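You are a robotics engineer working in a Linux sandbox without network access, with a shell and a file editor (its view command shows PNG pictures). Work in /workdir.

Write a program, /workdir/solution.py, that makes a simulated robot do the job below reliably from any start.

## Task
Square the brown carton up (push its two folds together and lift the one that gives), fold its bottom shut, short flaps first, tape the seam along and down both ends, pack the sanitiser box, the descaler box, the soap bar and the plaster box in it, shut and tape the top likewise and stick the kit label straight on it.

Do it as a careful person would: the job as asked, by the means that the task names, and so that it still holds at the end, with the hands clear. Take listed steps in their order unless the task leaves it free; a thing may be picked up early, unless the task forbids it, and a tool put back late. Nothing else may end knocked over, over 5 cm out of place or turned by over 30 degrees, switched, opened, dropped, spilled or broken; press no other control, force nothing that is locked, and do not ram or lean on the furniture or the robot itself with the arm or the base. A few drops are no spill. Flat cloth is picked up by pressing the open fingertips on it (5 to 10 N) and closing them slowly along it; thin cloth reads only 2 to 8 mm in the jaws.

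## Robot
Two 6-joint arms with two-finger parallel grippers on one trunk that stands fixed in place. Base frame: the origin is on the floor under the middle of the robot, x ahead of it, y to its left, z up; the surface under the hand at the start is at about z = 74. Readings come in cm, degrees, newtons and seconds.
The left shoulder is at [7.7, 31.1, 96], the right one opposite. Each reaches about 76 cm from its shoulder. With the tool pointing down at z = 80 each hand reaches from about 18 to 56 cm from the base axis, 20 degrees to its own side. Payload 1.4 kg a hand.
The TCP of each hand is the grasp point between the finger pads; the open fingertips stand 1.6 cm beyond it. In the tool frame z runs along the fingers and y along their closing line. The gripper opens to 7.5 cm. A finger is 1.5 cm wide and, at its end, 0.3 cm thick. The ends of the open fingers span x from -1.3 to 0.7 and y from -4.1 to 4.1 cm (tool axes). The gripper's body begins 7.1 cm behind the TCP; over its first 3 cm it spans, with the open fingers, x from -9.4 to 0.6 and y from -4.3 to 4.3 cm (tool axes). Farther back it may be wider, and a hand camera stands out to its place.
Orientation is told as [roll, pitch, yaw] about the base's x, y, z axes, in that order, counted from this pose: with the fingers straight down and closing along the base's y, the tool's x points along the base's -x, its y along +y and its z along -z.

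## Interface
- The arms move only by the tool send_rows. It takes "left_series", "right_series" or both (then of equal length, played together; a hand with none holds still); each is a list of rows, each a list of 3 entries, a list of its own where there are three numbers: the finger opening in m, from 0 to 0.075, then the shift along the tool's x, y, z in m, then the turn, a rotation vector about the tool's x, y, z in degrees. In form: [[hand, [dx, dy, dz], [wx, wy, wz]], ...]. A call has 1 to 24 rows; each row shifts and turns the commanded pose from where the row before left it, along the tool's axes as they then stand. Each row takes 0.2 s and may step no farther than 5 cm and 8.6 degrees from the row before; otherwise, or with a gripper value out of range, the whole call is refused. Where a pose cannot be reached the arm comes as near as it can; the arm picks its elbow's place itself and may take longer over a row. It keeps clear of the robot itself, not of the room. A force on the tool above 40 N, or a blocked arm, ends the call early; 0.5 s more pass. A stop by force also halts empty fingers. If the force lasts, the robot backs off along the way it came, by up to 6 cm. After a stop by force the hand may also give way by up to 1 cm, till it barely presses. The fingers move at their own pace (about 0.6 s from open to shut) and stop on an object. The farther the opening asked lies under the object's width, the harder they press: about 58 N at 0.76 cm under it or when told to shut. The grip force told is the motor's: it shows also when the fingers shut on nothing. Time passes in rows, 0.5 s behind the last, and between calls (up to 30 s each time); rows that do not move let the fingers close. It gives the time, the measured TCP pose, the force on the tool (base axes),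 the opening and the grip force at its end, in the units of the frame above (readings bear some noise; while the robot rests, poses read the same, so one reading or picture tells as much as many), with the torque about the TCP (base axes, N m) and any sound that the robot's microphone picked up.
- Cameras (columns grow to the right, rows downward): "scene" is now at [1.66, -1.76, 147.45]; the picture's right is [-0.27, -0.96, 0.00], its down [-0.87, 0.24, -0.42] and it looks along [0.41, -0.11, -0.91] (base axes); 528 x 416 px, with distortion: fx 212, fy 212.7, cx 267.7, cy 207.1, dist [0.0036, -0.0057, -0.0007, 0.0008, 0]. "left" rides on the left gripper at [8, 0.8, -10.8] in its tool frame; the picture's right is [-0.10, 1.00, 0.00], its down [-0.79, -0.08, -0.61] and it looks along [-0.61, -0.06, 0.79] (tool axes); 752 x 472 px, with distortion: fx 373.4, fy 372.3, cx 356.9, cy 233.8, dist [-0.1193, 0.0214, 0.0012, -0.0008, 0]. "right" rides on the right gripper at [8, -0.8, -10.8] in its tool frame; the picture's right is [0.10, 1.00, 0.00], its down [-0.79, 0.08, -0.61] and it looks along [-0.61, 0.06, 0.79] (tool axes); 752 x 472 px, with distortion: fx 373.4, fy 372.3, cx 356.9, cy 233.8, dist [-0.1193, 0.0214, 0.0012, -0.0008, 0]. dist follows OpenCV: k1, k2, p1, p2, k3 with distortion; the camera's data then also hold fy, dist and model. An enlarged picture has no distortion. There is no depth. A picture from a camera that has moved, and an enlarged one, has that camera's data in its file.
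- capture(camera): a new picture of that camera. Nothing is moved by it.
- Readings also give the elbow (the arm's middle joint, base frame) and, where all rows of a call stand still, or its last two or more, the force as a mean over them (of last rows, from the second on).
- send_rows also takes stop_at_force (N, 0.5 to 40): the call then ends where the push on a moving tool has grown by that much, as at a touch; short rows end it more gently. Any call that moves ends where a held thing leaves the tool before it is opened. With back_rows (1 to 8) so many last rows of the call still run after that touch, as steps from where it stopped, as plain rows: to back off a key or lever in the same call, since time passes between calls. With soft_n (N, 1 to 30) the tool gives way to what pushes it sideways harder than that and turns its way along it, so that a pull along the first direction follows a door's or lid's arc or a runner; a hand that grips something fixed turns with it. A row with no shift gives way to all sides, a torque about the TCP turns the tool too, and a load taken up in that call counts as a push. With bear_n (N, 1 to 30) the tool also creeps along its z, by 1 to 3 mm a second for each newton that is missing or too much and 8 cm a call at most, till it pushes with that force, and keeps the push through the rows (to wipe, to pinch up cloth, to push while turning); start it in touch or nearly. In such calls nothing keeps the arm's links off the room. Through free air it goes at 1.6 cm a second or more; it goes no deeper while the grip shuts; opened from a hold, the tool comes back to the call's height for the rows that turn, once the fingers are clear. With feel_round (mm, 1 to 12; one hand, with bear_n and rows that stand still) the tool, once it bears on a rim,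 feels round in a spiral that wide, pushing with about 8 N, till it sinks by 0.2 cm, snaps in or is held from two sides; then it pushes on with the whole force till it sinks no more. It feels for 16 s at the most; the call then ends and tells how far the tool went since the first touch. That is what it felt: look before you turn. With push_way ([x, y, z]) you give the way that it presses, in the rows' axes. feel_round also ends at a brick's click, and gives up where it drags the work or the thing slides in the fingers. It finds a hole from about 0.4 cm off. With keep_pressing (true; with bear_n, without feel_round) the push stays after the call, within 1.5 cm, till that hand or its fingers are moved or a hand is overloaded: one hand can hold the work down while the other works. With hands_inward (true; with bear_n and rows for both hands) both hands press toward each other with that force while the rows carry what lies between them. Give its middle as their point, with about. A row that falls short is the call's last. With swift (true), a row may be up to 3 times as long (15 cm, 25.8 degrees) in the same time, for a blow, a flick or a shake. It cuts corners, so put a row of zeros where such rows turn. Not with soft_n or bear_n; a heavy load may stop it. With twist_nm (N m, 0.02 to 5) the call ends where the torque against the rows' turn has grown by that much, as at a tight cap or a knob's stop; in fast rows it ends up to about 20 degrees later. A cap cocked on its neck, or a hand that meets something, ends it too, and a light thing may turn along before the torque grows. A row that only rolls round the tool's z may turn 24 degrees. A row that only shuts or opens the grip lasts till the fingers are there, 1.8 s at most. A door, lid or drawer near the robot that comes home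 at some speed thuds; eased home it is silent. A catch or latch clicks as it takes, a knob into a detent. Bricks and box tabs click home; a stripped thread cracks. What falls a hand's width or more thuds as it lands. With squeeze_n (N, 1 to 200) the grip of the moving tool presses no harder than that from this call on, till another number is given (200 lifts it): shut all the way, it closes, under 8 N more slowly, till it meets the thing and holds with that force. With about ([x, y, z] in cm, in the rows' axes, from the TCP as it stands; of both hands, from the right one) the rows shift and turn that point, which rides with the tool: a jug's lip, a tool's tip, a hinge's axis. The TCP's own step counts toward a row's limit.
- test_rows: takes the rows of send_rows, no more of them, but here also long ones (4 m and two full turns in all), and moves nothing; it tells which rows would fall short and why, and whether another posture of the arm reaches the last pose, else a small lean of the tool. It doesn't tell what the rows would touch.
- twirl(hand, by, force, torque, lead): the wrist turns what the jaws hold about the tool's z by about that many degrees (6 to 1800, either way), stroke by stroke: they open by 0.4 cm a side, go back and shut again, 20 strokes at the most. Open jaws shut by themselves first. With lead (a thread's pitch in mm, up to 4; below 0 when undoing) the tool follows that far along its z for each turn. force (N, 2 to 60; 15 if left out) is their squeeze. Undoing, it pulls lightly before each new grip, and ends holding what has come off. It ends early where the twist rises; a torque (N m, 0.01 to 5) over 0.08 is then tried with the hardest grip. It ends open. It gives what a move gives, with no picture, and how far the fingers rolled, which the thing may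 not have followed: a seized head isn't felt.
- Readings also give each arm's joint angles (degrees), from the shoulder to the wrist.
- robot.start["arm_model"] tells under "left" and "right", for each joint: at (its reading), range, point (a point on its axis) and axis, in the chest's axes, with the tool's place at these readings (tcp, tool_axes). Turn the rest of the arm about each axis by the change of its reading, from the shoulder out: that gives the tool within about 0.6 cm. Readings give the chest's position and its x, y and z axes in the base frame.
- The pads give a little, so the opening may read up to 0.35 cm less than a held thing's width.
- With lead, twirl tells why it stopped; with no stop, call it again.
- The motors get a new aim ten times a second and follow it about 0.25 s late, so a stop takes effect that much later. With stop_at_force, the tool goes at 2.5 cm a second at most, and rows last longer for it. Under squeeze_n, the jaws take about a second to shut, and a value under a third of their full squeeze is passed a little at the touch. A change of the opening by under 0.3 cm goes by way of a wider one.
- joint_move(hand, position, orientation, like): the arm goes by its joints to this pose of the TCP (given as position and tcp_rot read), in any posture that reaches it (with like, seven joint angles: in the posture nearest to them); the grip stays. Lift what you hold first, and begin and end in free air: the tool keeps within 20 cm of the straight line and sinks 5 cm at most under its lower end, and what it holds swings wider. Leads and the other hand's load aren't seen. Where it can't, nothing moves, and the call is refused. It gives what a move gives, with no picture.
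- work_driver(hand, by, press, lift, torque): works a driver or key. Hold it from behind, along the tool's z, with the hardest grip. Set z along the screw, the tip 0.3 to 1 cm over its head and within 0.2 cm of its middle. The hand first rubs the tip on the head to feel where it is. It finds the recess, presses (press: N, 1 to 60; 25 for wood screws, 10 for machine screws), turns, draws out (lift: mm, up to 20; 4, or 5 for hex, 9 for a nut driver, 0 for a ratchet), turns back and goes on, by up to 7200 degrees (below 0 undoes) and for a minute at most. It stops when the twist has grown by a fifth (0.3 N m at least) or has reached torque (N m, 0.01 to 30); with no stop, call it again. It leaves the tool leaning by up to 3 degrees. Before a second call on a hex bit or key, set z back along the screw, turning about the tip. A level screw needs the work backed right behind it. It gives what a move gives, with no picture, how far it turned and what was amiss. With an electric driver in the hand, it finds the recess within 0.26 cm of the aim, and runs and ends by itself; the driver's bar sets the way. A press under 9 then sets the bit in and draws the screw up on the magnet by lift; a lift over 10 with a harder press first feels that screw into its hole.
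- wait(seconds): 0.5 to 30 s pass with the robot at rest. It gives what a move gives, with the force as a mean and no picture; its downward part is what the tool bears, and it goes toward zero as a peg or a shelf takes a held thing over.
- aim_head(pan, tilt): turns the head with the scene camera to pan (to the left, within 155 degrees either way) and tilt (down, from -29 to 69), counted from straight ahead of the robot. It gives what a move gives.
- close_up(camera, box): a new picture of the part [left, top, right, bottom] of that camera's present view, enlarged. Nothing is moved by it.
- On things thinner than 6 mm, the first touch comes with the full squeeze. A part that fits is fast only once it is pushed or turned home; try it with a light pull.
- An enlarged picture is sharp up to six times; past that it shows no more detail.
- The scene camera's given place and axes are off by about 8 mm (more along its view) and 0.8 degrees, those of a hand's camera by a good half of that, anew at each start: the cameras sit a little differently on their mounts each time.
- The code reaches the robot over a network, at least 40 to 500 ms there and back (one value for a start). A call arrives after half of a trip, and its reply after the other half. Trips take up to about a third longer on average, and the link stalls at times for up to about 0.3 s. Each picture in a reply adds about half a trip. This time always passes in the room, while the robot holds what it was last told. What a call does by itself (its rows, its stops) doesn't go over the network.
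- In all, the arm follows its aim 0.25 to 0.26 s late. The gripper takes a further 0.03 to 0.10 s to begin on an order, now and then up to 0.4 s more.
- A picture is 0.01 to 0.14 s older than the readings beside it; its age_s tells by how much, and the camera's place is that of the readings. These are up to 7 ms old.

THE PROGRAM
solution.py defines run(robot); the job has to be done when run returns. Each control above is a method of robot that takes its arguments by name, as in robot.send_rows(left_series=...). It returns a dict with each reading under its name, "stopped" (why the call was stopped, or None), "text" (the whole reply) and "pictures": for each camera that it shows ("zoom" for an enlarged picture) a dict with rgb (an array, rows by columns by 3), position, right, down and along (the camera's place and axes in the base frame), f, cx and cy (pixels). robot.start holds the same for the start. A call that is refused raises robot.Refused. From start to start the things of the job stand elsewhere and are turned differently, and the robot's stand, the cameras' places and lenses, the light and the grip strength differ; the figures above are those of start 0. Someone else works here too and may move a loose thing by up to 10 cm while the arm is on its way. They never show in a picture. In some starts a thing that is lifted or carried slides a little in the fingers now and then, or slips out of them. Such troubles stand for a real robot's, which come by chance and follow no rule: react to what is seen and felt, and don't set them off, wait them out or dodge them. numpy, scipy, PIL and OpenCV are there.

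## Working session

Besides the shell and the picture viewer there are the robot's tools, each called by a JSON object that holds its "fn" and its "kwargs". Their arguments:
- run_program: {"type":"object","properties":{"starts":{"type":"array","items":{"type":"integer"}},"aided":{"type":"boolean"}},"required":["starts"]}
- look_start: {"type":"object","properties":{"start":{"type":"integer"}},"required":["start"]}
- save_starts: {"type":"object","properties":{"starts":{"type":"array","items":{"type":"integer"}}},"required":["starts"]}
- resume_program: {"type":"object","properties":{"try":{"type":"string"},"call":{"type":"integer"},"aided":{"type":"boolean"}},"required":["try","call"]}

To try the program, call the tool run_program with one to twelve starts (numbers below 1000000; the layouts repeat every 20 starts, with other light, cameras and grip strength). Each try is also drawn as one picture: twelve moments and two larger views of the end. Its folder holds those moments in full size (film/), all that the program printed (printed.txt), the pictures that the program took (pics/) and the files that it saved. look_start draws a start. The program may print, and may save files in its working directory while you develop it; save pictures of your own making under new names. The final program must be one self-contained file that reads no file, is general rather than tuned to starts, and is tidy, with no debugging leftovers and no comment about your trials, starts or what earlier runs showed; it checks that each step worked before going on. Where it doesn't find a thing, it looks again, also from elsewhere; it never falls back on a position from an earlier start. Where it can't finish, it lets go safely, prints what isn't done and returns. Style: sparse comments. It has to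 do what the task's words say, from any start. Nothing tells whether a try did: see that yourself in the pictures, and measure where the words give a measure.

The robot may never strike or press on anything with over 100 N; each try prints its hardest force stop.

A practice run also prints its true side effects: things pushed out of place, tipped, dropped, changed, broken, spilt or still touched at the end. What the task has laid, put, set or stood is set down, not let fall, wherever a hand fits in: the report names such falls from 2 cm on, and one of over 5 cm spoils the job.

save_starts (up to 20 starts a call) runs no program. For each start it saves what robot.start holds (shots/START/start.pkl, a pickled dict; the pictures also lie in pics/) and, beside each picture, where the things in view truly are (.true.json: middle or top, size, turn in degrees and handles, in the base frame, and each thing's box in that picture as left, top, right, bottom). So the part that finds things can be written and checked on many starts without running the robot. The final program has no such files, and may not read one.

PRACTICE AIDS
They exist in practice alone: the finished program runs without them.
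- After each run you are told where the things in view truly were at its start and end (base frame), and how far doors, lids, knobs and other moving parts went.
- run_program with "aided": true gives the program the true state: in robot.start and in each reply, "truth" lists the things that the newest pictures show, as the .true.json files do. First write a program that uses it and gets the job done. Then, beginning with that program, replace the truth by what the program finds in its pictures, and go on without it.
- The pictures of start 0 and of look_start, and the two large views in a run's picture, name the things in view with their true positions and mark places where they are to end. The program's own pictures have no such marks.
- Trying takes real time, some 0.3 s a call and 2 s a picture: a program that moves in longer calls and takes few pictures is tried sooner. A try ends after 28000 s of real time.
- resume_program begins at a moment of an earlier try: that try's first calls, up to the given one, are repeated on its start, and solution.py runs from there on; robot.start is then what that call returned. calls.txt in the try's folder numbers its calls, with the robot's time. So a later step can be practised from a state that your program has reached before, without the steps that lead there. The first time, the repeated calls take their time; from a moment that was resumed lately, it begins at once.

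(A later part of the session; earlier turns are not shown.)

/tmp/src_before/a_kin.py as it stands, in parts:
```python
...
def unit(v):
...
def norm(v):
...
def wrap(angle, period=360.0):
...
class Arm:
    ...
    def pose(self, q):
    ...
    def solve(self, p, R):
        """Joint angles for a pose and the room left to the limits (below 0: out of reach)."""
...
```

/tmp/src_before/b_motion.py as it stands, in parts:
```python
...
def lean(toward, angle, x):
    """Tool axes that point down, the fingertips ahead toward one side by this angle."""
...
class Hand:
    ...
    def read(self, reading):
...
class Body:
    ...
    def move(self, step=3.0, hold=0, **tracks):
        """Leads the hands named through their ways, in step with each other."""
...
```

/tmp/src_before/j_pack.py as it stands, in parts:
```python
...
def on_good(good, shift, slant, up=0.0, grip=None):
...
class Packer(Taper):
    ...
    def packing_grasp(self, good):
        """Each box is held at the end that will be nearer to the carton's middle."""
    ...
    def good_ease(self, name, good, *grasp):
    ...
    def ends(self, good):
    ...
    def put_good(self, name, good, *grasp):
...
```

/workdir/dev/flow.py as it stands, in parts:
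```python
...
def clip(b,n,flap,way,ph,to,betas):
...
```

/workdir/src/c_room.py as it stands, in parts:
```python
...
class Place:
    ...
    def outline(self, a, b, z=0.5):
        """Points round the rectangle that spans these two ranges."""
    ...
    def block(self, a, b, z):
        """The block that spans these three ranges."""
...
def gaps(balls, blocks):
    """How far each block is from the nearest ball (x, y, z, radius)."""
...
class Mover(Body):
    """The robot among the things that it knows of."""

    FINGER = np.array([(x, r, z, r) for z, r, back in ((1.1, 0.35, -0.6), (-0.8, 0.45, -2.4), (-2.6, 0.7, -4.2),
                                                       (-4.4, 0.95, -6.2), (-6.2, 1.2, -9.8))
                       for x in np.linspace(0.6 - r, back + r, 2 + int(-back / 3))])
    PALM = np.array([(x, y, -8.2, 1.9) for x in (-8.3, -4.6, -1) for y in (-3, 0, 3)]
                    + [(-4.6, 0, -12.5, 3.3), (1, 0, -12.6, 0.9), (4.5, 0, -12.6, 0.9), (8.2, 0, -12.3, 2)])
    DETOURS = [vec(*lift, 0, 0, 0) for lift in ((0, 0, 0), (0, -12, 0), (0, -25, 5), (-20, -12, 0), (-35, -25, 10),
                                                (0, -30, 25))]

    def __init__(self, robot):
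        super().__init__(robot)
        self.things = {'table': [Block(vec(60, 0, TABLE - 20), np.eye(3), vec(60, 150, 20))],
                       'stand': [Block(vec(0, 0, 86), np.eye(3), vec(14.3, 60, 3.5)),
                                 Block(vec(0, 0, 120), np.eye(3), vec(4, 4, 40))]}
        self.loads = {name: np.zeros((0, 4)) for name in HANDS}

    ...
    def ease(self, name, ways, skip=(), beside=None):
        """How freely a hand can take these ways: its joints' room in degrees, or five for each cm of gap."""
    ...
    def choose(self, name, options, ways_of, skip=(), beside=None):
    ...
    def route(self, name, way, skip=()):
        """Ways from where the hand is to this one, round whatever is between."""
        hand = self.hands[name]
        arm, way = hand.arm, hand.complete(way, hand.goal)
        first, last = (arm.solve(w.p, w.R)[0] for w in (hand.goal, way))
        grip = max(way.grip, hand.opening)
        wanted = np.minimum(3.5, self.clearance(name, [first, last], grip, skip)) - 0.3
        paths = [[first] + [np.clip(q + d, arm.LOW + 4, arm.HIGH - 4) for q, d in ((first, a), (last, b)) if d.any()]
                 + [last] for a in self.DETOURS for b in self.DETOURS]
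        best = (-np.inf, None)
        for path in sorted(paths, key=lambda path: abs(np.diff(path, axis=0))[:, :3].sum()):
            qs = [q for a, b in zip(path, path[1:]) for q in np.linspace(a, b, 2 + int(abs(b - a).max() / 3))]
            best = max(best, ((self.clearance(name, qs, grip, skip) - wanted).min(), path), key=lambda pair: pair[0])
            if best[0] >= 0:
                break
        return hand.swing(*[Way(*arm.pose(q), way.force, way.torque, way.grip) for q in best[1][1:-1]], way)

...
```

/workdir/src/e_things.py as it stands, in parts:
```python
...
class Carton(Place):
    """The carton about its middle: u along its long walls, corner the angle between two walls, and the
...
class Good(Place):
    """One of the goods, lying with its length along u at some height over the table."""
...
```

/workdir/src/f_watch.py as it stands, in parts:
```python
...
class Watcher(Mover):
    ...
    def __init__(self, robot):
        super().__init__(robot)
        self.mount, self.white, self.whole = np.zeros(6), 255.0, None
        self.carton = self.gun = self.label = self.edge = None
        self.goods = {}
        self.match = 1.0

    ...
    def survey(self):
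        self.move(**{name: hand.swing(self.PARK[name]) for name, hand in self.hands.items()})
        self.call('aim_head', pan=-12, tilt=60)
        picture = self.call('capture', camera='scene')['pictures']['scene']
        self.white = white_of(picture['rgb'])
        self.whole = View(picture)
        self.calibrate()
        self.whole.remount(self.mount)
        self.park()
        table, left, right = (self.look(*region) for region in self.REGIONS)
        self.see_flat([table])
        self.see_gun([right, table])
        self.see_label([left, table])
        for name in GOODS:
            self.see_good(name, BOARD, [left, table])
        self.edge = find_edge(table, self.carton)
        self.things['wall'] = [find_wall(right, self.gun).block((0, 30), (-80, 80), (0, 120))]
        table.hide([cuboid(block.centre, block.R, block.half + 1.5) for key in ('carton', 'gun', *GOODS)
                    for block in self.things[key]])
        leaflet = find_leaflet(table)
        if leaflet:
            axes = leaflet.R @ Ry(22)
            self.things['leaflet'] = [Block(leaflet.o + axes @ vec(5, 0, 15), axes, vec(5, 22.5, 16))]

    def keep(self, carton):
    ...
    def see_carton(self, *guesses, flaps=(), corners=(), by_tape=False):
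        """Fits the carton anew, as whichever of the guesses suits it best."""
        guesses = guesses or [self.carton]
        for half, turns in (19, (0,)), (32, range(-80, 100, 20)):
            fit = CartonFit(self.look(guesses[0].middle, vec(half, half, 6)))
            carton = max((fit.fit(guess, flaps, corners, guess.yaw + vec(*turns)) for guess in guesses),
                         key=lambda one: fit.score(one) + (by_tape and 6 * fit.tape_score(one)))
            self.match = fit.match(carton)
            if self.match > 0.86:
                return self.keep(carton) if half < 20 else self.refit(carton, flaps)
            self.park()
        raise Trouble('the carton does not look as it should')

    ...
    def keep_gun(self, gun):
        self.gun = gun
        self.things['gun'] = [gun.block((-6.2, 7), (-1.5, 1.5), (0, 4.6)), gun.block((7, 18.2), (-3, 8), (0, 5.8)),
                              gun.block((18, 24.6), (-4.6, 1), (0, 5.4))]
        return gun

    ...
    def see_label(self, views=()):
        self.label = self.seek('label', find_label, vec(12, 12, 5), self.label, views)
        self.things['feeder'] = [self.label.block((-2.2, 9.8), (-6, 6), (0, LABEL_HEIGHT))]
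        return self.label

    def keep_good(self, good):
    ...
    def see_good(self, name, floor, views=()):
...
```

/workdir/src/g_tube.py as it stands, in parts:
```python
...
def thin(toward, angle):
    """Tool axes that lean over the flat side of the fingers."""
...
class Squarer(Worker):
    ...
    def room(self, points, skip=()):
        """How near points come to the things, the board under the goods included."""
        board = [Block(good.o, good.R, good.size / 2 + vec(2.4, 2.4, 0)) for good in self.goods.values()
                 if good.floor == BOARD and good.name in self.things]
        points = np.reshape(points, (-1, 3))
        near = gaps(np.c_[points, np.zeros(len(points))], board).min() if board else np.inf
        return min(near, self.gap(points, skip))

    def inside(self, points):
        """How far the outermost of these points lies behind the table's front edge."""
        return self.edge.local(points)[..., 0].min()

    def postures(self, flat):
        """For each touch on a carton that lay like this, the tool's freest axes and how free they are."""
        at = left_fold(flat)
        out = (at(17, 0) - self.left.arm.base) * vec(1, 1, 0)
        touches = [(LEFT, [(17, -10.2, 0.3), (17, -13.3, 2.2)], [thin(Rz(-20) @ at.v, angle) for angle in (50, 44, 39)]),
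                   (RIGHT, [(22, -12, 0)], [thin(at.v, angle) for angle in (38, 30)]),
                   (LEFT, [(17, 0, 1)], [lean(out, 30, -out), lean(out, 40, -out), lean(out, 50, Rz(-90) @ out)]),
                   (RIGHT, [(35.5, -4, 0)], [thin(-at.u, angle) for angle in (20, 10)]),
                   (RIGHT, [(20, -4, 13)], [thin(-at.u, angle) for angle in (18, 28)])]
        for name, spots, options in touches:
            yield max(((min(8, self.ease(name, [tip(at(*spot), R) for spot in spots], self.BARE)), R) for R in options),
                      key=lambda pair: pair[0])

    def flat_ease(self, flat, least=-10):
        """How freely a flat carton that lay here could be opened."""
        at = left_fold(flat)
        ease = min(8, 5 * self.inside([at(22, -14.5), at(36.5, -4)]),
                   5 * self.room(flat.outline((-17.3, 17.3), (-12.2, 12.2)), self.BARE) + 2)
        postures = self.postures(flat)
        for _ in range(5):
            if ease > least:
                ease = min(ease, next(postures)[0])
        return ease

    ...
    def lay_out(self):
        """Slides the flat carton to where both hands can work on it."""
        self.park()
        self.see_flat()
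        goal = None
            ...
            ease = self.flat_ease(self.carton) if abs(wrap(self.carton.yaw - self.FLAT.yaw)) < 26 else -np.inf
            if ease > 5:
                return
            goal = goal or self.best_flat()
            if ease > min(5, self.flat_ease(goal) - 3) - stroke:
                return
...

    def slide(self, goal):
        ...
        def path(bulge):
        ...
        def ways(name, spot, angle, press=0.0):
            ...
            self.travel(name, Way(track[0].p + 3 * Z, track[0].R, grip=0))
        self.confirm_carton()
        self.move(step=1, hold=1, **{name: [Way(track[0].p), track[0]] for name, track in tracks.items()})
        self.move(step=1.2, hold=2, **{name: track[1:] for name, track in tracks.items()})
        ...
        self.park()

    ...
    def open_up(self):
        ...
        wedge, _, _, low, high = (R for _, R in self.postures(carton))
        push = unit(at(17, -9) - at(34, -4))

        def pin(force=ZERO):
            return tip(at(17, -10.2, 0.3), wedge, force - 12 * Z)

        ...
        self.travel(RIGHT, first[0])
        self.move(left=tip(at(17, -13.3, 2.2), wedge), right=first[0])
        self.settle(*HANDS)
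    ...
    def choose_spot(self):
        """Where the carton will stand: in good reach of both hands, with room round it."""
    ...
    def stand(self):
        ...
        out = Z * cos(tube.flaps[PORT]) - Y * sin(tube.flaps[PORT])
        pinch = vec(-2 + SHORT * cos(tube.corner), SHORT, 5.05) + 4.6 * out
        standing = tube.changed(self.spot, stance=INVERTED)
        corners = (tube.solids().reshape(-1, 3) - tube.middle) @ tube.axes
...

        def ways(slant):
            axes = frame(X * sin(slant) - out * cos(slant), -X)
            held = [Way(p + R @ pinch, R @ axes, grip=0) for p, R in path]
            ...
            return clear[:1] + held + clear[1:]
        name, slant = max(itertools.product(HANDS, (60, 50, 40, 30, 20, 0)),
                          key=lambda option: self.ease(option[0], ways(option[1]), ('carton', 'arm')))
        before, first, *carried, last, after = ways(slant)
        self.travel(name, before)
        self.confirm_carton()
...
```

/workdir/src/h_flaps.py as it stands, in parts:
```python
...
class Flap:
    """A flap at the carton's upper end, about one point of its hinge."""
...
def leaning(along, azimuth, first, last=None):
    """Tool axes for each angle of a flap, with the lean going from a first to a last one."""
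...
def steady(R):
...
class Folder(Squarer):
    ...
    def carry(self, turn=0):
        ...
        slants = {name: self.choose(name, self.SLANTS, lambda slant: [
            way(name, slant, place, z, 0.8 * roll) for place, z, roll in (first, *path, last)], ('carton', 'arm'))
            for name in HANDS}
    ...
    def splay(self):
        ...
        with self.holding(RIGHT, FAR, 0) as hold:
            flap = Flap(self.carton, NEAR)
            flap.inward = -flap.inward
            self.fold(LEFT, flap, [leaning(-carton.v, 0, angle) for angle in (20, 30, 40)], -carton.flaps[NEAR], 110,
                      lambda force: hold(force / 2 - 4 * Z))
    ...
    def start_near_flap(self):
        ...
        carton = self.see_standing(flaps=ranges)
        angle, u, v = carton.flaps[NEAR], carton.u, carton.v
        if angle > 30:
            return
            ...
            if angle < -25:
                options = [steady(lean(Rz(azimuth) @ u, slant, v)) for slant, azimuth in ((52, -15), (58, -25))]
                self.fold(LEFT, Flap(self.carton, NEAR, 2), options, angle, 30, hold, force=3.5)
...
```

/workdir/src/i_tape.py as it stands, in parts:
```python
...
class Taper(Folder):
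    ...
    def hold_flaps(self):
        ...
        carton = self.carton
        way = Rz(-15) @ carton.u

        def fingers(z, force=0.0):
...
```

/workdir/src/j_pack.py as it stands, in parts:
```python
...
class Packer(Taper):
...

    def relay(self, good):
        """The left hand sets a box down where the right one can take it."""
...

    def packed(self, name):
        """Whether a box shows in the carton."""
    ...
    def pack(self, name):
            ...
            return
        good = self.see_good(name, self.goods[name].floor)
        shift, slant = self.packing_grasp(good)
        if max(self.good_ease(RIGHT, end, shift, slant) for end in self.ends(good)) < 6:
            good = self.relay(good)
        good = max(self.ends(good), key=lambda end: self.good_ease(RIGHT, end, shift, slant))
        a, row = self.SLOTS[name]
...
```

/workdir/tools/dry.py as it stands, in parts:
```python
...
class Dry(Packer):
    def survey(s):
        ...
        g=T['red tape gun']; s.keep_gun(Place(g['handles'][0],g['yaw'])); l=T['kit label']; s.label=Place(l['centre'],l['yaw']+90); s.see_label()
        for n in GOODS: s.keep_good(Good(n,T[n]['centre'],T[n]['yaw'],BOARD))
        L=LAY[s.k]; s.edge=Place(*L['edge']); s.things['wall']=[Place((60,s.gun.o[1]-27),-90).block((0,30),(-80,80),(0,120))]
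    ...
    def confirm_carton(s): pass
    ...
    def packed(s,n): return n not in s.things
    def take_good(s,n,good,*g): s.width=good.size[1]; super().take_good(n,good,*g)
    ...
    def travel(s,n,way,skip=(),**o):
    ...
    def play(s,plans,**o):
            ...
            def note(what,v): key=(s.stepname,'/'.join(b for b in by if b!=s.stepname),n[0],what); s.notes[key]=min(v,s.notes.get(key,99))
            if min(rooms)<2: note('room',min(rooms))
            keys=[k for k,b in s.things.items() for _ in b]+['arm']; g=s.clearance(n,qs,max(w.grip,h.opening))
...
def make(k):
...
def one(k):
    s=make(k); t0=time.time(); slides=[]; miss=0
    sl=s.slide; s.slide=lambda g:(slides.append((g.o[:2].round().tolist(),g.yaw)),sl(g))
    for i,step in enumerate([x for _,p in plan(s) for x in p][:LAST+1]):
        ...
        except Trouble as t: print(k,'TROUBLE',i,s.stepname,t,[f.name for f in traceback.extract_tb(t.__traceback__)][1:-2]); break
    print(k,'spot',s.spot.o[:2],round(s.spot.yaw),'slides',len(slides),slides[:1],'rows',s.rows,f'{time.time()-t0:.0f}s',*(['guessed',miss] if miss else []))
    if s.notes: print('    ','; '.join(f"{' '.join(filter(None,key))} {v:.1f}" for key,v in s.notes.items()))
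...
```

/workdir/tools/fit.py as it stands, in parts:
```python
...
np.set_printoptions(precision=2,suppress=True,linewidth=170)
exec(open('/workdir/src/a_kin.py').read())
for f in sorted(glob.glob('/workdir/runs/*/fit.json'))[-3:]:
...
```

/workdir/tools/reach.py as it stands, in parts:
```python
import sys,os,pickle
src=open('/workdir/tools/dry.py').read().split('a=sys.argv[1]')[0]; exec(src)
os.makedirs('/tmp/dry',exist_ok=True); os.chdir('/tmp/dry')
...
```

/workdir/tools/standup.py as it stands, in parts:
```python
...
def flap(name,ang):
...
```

```bash
cd /workdir && cat > tools/ed.py <<'E'
def sub(f,old,new,n=1):
    f='/workdir/src/'+f+'.py' if '/' not in f else f
    s=open(f).read(); assert s.count(old)==n,(f,old,s.count(old)); open(f,'w').write(s.replace(old,new))
def span(f,a,b,new):
    f='/workdir/src/'+f+'.py' if '/' not in f else f
    s=open(f).read(); i=s.index(a); j=s.index(b,i) if b else len(s); open(f,'w').write(s[:i]+new+s[j:])
E
cat > tools/dryall.sh <<'E'
#!/bin/bash
cd /workdir; python tools/dry.py 0 1 2 3 4 5 6 7 8 9 > /tmp/o1 2>&1 & python tools/dry.py 10 11 12 13 14 15 16 17 18 19 > /tmp/o2 2>&1; wait; cat /tmp/o1 /tmp/o2
E
chmod +x tools/dryall.sh; PYTHONPATH=tools python - <<'E'
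from ed import *
sub('f_watch','by_tape and 6 *','by_tape and 10 *')
sub('g_tube',"""[(17, -10.2, 0.3), (17, -13.3, 2.2)], [thin(Rz(-20) @ at.v, angle) for angle in (50, 44, 39)]),""",
"""[(16.5, -10.2, 0.3), (16, -13.3, 2.2)],
                    [thin(Rz(turn) @ at.v, angle) for turn in (-20, -30) for angle in (50, 44, 39)]),""")
sub('g_tube',"at(17, -10.2,","at(16.5, -10.2,",3)
sub('g_tube',"tip(at(17, -13.3, 2.2), wedge)","tip(at(16, -13.3, 2.2), wedge)")
sub('g_tube',"unit(at(17, -9) -","unit(at(16.5, -9) -")
sub('g_tube',"5 * self.room(flat.outline((-17.3, 17.3), (-12.2, 12.2)), self.BARE) + 2)","4 * self.room(flat.outline((-17.3, 17.3), (-12.2, 12.2)), self.BARE) + 3)")
sub('g_tube',"if ease > 5:","if ease > 4:")
sub('g_tube',"if ease > min(5, self.flat_ease(goal) - 3) - stroke:","if ease > min(5, self.flat_ease(goal) - 3) - stroke:")
sub('g_tube',"        pinch = vec(-2 + SHORT * cos(tube.corner), SHORT, 5.05) + 4.6 * out\n","")
sub('g_tube',"""        def ways(slant):
            axes""","""        def ways(slant, shift):
            pinch = shift * X + SHORT * vec(cos(tube.corner), sin(tube.corner), 0) + 5.05 * Z + 4.6 * out
            axes""")
span('g_tube',"        name, slant = max(itertools.product(HANDS, (60","        self.travel(name, before)","""        name, *grasp = max(itertools.product(HANDS, (60, 50, 40, 30, 20, 0), (-3, -6.5)),
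                           key=lambda option: self.ease(option[0], ways(*option[1:]), ('carton', 'arm')))
        before, first, *carried, last, after = ways(*grasp)
""")
E
tools/dryall.sh | cut -c1-420
```

```text
0 spot [ 43. -18.] -25 slides 1 [([46.0, -20.0], -90.0)] rows 4577 20s
     splay fold/travel l room 1.7; pack put_good/travel l carton -1.4; pack park/travel l carton -0.8; pack take_good/travel r carton -1.2; pack travel r carton -2.6; pack put_good/travel l room 1.2; pack relay/put_good l room 1.2; pack take_good/travel r room 1.5; pack take_good r room 1.5; start_near_flap fold/travel l stand -2.3; start_near_flap fold/travel l carton 0.1; start_near_flap fold l stand -0.7
1 TROUBLE 2 crack the left hand cannot reach [ 25. -31.  79.] ['crack', 'lay_out', '<lambda>', 'slide', 'travel', 'travel']
1 spot [ 42. -27.] -31 slides 1 [([46.0, -20.0], -90.0)] rows 22 3s
2 spot [ 43. -18.] -25 slides 0 [] rows 4426 13s
     splay fold/travel l room 1.7; start_near_flap fold/travel l stand -2.3; start_near_flap fold/travel l carton 0.1; start_near_flap fold l stand -0.7
3 TROUBLE 13 pack the left hand cannot reach [40. -7. 84.] ['pack', 'relay', 'put_good', 'travel', 'travel']
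3 spot [ 43. -18.] -25 slides 1 [([50.0, -20.0], -90.0)] rows 2254 7s
     splay fold/travel l room 1.7
4 TROUBLE 13 pack the left hand cannot reach [ 40. -10.  84.] ['pack', 'relay', 'put_good', 'travel', 'travel']
4 spot [ 43. -18.] -25 slides 1 [([49.0, -22.0], -90.0)] rows 2268 7s
     splay fold/travel l room 1.7
5 spot [ 39. -18.] -25 slides 1 [([45.0, -20.0], -100.0)] rows 4458 13s
     turn_over carry l feeder -0.2; pack take_good/travel r carton 1.3; start_near_flap fold/travel l stand -3.4; start_near_flap fold l stand -3.5; start_near_flap fold/press l stand -1.1
6 spot [ 43. -18.] -25 slides 1 [([46.0, -20.0], -90.0)] rows 4561 11s
     splay fold/travel l room 1.7; pack take_good/travel r carton 0.9; start_near_flap fold/travel l stand -2.3; start_near_flap fold/travel l carton 0.1; start_near_flap fold l stand -0.7
7 TROUBLE 10 tape the left hand cannot reach [ 39. -22. 102.] ['tape', 'hold_flaps', 'travel', 'travel']
7 spot [ 43. -25.] -30 slides 1 [([46.0, -26.0], -95.0)] rows 1399 4s
8 spot [ 43. -18.] -25 slides 1 [([46.0, -18.0], -90.0)] rows 4474 10s
     splay fold/travel l room 1.7; start_near_flap fold/travel l stand -2.3; start_near_flap fold/travel l carton 0.1; start_near_flap fold l stand -0.7
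9 TROUBLE 13 pack the left hand cannot reach [ 40. -10.  84.] ['pack', 'relay', 'put_good', 'travel', 'travel']
9 spot [ 42. -19.] -26 slides 1 [([49.0, -24.0], -90.0)] rows 2262 6s
     splay fold/travel l room 1.4
10 spot [ 43. -18.] -25 slides 1 [([46.0, -14.0], -90.0)] rows 4599 18s
     turn_over carry l feeder -0.7; splay fold/travel l room 1.7; start_near_flap fold/travel l stand -2.3; start_near_flap fold/travel l carton 0.1; start_near_flap fold l stand -0.7
11 spot [ 40. -19.] -26 slides 1 [([45.0, -12.0], -85.0)] rows 4578 22s
     start_near_flap fold/travel l stand -3.1; start_near_flap fold l stand -3.5; start_near_flap fold/press l stand -0.8
12 spot [ 38. -23.] -29 slides 0 [] rows 4424 12s
     crack l room 1.7; splay fold/travel l room -1.2; splay fold l room 1.7; start_near_flap fold/travel l stand -3.4; start_near_flap fold/travel l carton -0.0; start_near_flap fold l stand -3.6; start_near_flap fold/press l stand -1.1
13 TROUBLE 12 splay the left hand cannot reach [ 38. -18.  94.] ['splay', 'fold', 'travel', 'travel']
13 spot [ 44. -22.] -28 slides 1 [([46.0, -26.0], -95.0)] rows 2097 6s
     tape hold_flaps/travel l room -0.9; turn_over carry l feeder -0.7
14 spot [ 40. -18.] -25 slides 1 [([45.0, -18.0], -80.0)] rows 4483 15s
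     start_near_flap fold/travel l stand -3.2; start_near_flap fold l stand -3.8; start_near_flap fold/press l stand -1.2; stick_label travel l carton -0.7
15 spot [ 43. -18.] -25 slides 2 [([46.0, -14.0], -90.0)] rows 4702 12s
     splay fold/travel l room 1.7; start_near_flap fold/travel l stand -2.3; start_near_flap fold/travel l carton 0.1; start_near_flap fold l stand -0.7
16 TROUBLE 12 splay the left hand cannot reach [ 36. -17.  94.] ['splay', 'fold', 'travel', 'travel']
16 spot [ 42. -21.] -27 slides 1 [([46.0, -24.0], -90.0)] rows 2037 5s
     turn_over carry l feeder -2.3
17 spot [ 42. -18.] -25 slides 1 [([46.0, -26.0], -95.0)] rows 4423 9s
     pack take_good/travel r carton 0.5; start_near_flap fold/travel l stand -2.9; start_near_flap fold/travel l carton -0.2; start_near_flap fold l stand -1.7; stick_label travel l carton -0.9
18 spot [ 42. -18.] -25 slides 1 [([46.0, -20.0], -90.0)] rows 4641 12s
     turn_over carry l feeder -1.4; start_near_flap fold/travel l stand -2.9; start_near_flap fold/travel l carton -0.2; start_near_flap fold l stand -1.7
19 spot [ 43. -18.] -25 slides 2 [([45.0, -14.0], -90.0)] rows 4754 13s
     turn_over carry l feeder -2.3; splay fold/travel l room 1.7; start_near_flap fold/travel l stand -2.3; start_near_flap fold/travel l carton 0.1; start_near_flap fold l stand -0.7
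```

```bash
cd /workdir && cat > /tmp/s5.py <<'E'
import sys; sys.path.insert(0,'/workdir/tools'); from dry import *
for k in range(20):
    s=make(k); s.survey(); s.choose_spot(); s.keep(Carton(UPRIGHT,(*s.spot.o[:2],s.spot.yaw,90,-72,0,0,0))); out=[]
    for n,g in list(s.goods.items()):
        d=max(s.good_ease(RIGHT,e,*s.packing_grasp(e)) for e in s.ends(g))
        def ease(h,e,sl,ro):
            W=[on_good(e,0,sl,up,7) for up in(0,6)]; return s.ease(h,[w._replace(R=rot(ro*e.u)@w.R) for w in W],('table','arm',n))
        r=max((ease(RIGHT,e,sl,0),sl) for e in s.ends(g) for sl in range(-40,51,10)); r2=max(ease(RIGHT,e,sl,ro) for e in s.ends(g) for sl in range(-40,51,10) for ro in(-12,12))
        out.append(f"{g.o[0]:.0f},{g.o[1]:.0f} {max(d,-9):.0f}/{max(r[0],-9):.0f}/{max(r2,-9):.0f}"); del s.things[n]
    print(k,'edge',s.edge.o[0],'yaw',round(wrap(g.yaw,180)),' | '.join(out))
E
python /tmp/s5.py
```

```text
0 edge 27.0 yaw -90 44,17 -9/5/9 | 44,5 4/7/8 | 36,18 -9/12/14 | 36,6 9/8/13
1 edge 19.0 yaw 5 33,-8 -2/1/3 | 21,-9 -9/-1/1 | 33,0 4/14/14 | 21,-0 -9/14/14
2 edge 27.0 yaw 80 36,16 -9/10/10 | 39,28 -9/2/8 | 44,14 -9/14/14 | 47,26 -9/-9/-5
3 edge 33.5 yaw -82 44,6 1/7/9 | 43,18 -9/10/10 | 52,7 -9/7/14 | 51,19 -9/-9/-4
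4 edge 32.0 yaw -84 48,16 -9/0/5 | 49,4 -9/7/8 | 40,16 -9/9/14 | 41,4 2/4/6
5 edge 21.5 yaw -85 36,24 -9/4/9 | 36,12 5/10/10 | 27,24 -9/9/14 | 28,12 4/14/14
6 edge 22.0 yaw -88 38,24 -9/2/9 | 38,12 3/10/10 | 29,24 -9/9/11 | 29,12 2/14/14
7 edge 19.0 yaw -88 35,12 8/9/9 | 35,0 4/10/10 | 27,12 4/14/14 | 27,0 14/14/14
8 edge 22.0 yaw 78 30,16 8/10/10 | 32,28 -9/10/10 | 38,14 -9/14/14 | 41,26 -9/8/13
9 edge 32.0 yaw -88 50,15 -9/0/7 | 50,3 -9/7/8 | 41,15 -9/9/14 | 41,3 4/4/7
10 edge 22.0 yaw -87 42,32 -9/-9/-9 | 42,20 -9/5/7 | 33,32 -9/-4/-4 | 34,20 -9/14/14
11 edge 19.0 yaw -83 29,29 -9/10/10 | 28,41 -9/-9/-9 | 37,30 -9/-5/4 | 36,42 -9/-9/-9
12 edge 26.0 yaw -88 50,8 -9/8/9 | 50,-4 6/10/8 | 41,8 -9/14/14 | 41,-4 13/11/13
13 edge 22.5 yaw -83 34,1 9/10/9 | 34,13 9/10/10 | 43,1 3/9/11 | 42,13 -9/14/14
14 edge 19.0 yaw 79 35,23 -9/9/9 | 32,11 10/10/10 | 27,25 -9/9/8 | 24,13 4/14/14
15 edge 21.5 yaw -90 38,30 -9/-5/-0 | 38,18 -9/10/10 | 30,30 -9/-4/2 | 29,18 -9/14/14
16 edge 24.0 yaw -69 30,3 6/10/9 | 26,15 10/10/10 | 38,6 5/14/14 | 34,17 -9/14/14
17 edge 21.5 yaw 4 33,18 -9/9/9 | 45,18 -9/5/7 | 33,9 6/14/14 | 45,10 -9/14/14
18 edge 19.0 yaw -60 30,18 -4/10/10 | 25,29 -9/5/10 | 38,22 -9/-0/8 | 32,32 -9/-9/-9
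19 edge 19.0 yaw 77 37,28 -9/0/-0 | 34,17 -3/10/10 | 29,30 -9/-1/0 | 26,19 -9/14/14
```

```bash
cd /workdir && PYTHONPATH=tools python - <<'E'
from ed import *
span('c_room',"        paths = [[first] + [np.clip","        best = (-np.inf, None)","""
        def detours(q):
            p, R = arm.pose(q)
            lifts = [lifted for lifted, room in (arm.solve(p + by * Z, R) for by in (7, 15)) if room > 1]
            return [[]] + [[via] for via in lifts + [np.clip(q + d, arm.LOW + 4, arm.HIGH - 4) for d in self.DETOURS]]
        paths = [[first, *a, *b, last] for a in detours(first) for b in detours(last)]
""")
sub('c_room',"""in ((0, 0, 0), (0, -12, 0), (0, -25, 5), (-20, -12, 0), (-35, -25, 10),
                                                (0, -30, 25))]""","in ((0, -12, 0), (0, -25, 5), (-20, -12, 0), (-35, -25, 10), (0, -30, 25))]")
f='f_watch'
sub(f,"(-1.5, 1.5), (0, 4.6)), gun.block((7, 18.2), (-3, 8), (0, 5.8)),","(-1.5, 1.5), (-9, 4.6)), gun.block((7, 18.2), (-3, 8), (-9, 5.8)),")
sub(f,"(-4.6, 1), (0, 5.4))]","(-4.6, 1), (-9, 5.4))]")
sub(f,"(-6, 6), (0, LABEL_HEIGHT))]","(-6, 6), (-9, LABEL_HEIGHT))]")
sub(f,"        self.goods = {}\n","        self.goods, self.board = {}, []\n")
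sub(f,"""        for name in GOODS:
            self.see_good(name, BOARD, [left, table])
""","""        self.board = [self.see_good(name, BOARD, [left, table]) for name in GOODS]
""")
span('g_tube',"        board = [Block(good.o","    def inside(self","""        board = [good.block((-6.3, 6.3), (-4.5, 4.5), (-9, BOARD)) for good in self.board]
        points = np.reshape(points, (-1, 3))
        return min(gaps(np.c_[points, np.zeros(len(points))], board).min(), self.gap(points, skip))

""")
f='h_flaps'
sub(f,"[leaning(-carton.v, 0, angle) for angle in (20, 30, 40)], -carton.flaps[NEAR], 110,","options, -carton.flaps[NEAR], 110,")
sub(f,"""            flap = Flap(self.carton, NEAR)
            flap.inward = -flap.inward
""","""            flap = Flap(self.carton, NEAR, 1)
            flap.inward = -flap.inward
            options = [leaning(-carton.v, 0, angle) for angle in (20, 30, 40, 48)]
""")
sub(f,"options = [steady(lean(Rz(azimuth) @ u, slant, v)) for slant, azimuth in ((52, -15), (58, -25))]",
 "options = [steady(thin(Rz(azimuth) @ u, slant)) for slant, azimuth in ((52, -15), (58, -25), (58, -40), (62, -55))]")
sub(f,"        angle, u, v = carton.flaps[NEAR], carton.u, carton.v\n","        angle, u = carton.flaps[NEAR], carton.u\n")
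sub(f,"""            way(name, slant, place, z, 0.8 * roll) for place, z, roll in (first, *path, last)], ('carton', 'arm'))""",
"""            way(name, slant, place, z, 0.95 * roll, 0, gap) for place, z, roll in (first, *path, last)
            for gap in (0, 4)], ('carton', 'arm'))""")
span('i_tape',"        way = Rz(-15) @ carton.u\n","        self.confirm_carton()\n        self.move(left=fingers(6))","""
        def fingers(z, force=0.0, posture=None):
            a, turn, slant = posture or chosen
            way = Rz(turn) @ carton.u
            return tip(carton(a, 0, carton.top + 0.15 + z), lean(way, slant, -way), -force * Z, 6)
        chosen = self.choose(LEFT, ((-4, -15, 45), (-4, -22, 52), (-5.5, -28, 55)),
                             lambda posture: [fingers(z, 0, posture) for z in (0, 9)], ('carton', 'arm'))
        self.travel(LEFT, fingers(9))
""")
f='j_pack'
span(f,"    def relay(self, good):","    def packed(self",'''    def packable(self, good):
        return max(self.good_ease(RIGHT, end, *self.packing_grasp(end)) for end in self.ends(good))

    def plan_relay(self, good):
        """How a hand best sets a box down nearer to where the right one can take it for packing."""
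        def free(place):
            outline = place.outline((-4.5, 4.5), (-4.2, 4.2), 0.5)
            return min(self.room(outline, (good.name,)), self.inside(outline), 3)
        table = [Good(good.name, (x, y), yaw, 0) for x in range(22, 48, 3) for y in range(-46, 12, 3)
                 for yaw in range(-60, 91, 30)]
        places = [(min(4 * gap, self.packable(place)), place) for place in table for gap in [free(place)] if gap > 0.5]
        places += [(self.packable(place), place) for old in self.board if old.name not in self.things
                   for place in [Good(good.name, old.o, old.yaw, BOARD)]]
        places = sorted(((min(worth, 9) - 0.04 * norm(place.o - good.o), place) for worth, place in places),
                        key=lambda pair: -pair[0])
        best = (-np.inf, None)
        for name in HANDS:
            grasps = [(min(9, self.good_ease(name, end, 0, slant)) - 0.04 * abs(slant), end, slant)
                      for slant in range(-40, 41, 10) for end in self.ends(good)]
            for taking, end, slant in sorted(grasps, key=lambda grasp: -grasp[0])[:3]:
                for worth, place in places:
                    if taking < 0 or min(taking, worth) <= best[0]:
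                        break
                    for turned in self.ends(place):
                        putting = self.good_ease(name, turned, 0, slant)
                        if putting > 1 and min(taking, worth, putting) > best[0]:
                            best = (min(taking, worth, putting), (name, end, turned, slant))
        return best

    def bring_near(self, good):
        for _ in range(2):
            ease = self.packable(good)
            worth, relay = self.plan_relay(good) if ease < 5 else (ease, None)
            if worth < ease + 2:
                break
            name, end, place, slant = relay
            self.take_good(name, end, 0, slant)
            self.put_good(name, place, 0, slant)
            good = self.see_good(good.name, place.floor)
        return good

''')
sub(f,"""        good = self.see_good(name, self.goods[name].floor)
        shift, slant = self.packing_grasp(good)
        if max(self.good_ease(RIGHT, end, shift, slant) for end in self.ends(good)) < 6:
            good = self.relay(good)
""","""        good = self.bring_near(self.see_good(name, self.goods[name].floor))
        shift, slant = self.packing_grasp(good)
""")
sub('/workdir/tools/dry.py',"for n in GOODS: s.keep_good(Good(n,T[n]['centre'],T[n]['yaw'],BOARD))","s.board=[s.keep_good(Good(n,T[n]['centre'],T[n]['yaw'],BOARD)) for n in GOODS]")
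sub('/workdir/tools/dry.py',"    sl=s.slide;","    rel=[]; pg=s.put_good; s.put_good=lambda n,g,*a:(rel.append(f'{n[0]}{a[1]}:{g.o[0]:.0f},{g.o[1]:.0f}'),pg(n,g,*a))\n    sl=s.slide;")
sub('/workdir/tools/dry.py',"'rows',s.rows,","*rel,")
sub('/workdir/tools/dry.py',"if min(rooms)<2:","if min(rooms)<1:")
E
tools/dryall.sh | cut -c1-420
```

```text
0 spot [ 43. -18.] -25 slides 1 [([46.0, -20.0], -90.0)] r40:40,-34 r20:40,-34 r30:37,-34 15s
     start_near_flap fold/travel l stand -0.1
1 TROUBLE 12 splay the left hand cannot reach [ 37. -22.  94.] ['splay', 'fold', 'travel', 'travel']
1 spot [ 42. -27.] -31 slides 1 [([45.0, -26.0], -90.0)] 10s
     stand l room -1.8; turn_over carry l feeder -2.3
2 spot [ 43. -18.] -25 slides 0 [] l0:37,2 l0:37,2 l0:37,2 l0:37,2 15s
     start_near_flap fold/travel l stand -0.1
3 spot [ 43. -18.] -25 slides 1 [([50.0, -20.0], -90.0)] r30:43,-37 l0:44,6 r30:43,-37 l30:44,6 r20:43,-37 l0:44,6 r20:43,-37 27s
     pack take_good/travel r carton 1.3; start_near_flap fold/travel l stand -0.1
4 TROUBLE 13 pack the right hand cannot reach [46. 12. 86.] ['pack', 'take_good', 'take_good', 'travel', 'travel']
4 spot [ 42. -18.] -25 slides 1 [([49.0, -22.0], -90.0)] 14s
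5 spot [ 39. -18.] -25 slides 1 [([45.0, -20.0], -100.0)] l0:40,-1 r20:40,-1 r40:31,-31 r10:31,-31 32s
     turn_over carry l feeder -0.2; start_near_flap fold/travel l stand -4.0; start_near_flap fold/travel l carton -0.1; start_near_flap fold l stand -4.5; start_near_flap fold/press l stand -2.2
6 spot [ 43. -18.] -25 slides 1 [([46.0, -20.0], -90.0)] l0:46,2 r20:46,-1 r40:46,-1 r10:46,-1 24s
     start_near_flap fold/travel l stand -0.1
7 TROUBLE 11 turn_over the left hand cannot reach [ 47. -18.  92.] ['turn_over', 'carry', 'both']
7 spot [ 43. -25.] -30 slides 1 [([46.0, -26.0], -95.0)] 10s
8 spot [ 43. -18.] -25 slides 1 [([46.0, -18.0], -90.0)] l0:30,16 r30:46,-1 l0:40,-1 25s
     start_near_flap fold/travel l stand -0.1
9 TROUBLE 13 pack the right hand cannot reach [48. 10. 87.] ['pack', 'take_good', 'take_good', 'travel', 'travel']
9 spot [ 42. -19.] -26 slides 1 [([49.0, -24.0], -90.0)] 10s
10 spot [ 43. -18.] -25 slides 1 [([46.0, -14.0], -90.0)] l-10:43,5 l-10:43,5 l0:34,5 l0:34,5 15s
     start_near_flap fold/travel l stand -0.1
11 spot [ 40. -19.] -26 slides 1 [([45.0, -12.0], -85.0)] l0:28,11 l0:28,11 l0:31,11 l0:31,11 23s
     start_near_flap fold/travel l stand -2.9; start_near_flap fold l stand -1.3
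12 TROUBLE 12 splay the left hand cannot reach [ 34. -20.  94.] ['splay', 'fold', 'travel', 'travel']
12 spot [ 39. -25.] -30 slides 0 [] 9s
13 TROUBLE 12 splay the left hand cannot reach [ 39. -17.  94.] ['splay', 'fold', 'travel', 'travel']
13 spot [ 44. -22.] -28 slides 1 [([46.0, -26.0], -95.0)] 12s
14 spot [ 40. -18.] -25 slides 1 [([45.0, -18.0], -80.0)] r40:43,-1 r40:40,-1 r10:40,-1 32s
     start_near_flap fold/travel l stand -3.3; start_near_flap fold l stand -1.5; stick_label travel l carton -0.7
15 spot [ 43. -18.] -25 slides 2 [([46.0, -14.0], -90.0)] l0:37,5 l0:37,5 l0:31,5 l0:31,5 29s
     start_near_flap fold/travel l stand -0.1
16 spot [ 42. -21.] -27 slides 1 [([46.0, -24.0], -90.0)] l10:30,3 18s
     turn_over carry l feeder -2.3; start_near_flap fold/travel l stand -0.4
17 spot [ 42. -18.] -25 slides 1 [([46.0, -26.0], -95.0)] r-30:31,-31 l10:43,-1 r40:34,-31 23s
     pack put_good/travel r carton 1.0; start_near_flap fold/travel l stand -1.1; stick_label travel l carton -0.9
18 spot [ 42. -18.] -25 slides 1 [([46.0, -20.0], -90.0)] l0:34,5 l0:34,5 l10:37,5 l0:31,2 20s
     turn_over carry l feeder -2.2; turn_over park/travel l feeder 0.3; start_near_flap fold/travel l stand -1.1
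19 spot [ 43. -18.] -25 slides 2 [([45.0, -14.0], -90.0)] l0:37,2 l0:31,2 l0:28,2 l0:28,2 18s
     turn_over carry l feeder -2.3; start_near_flap fold/travel l stand -0.1
```

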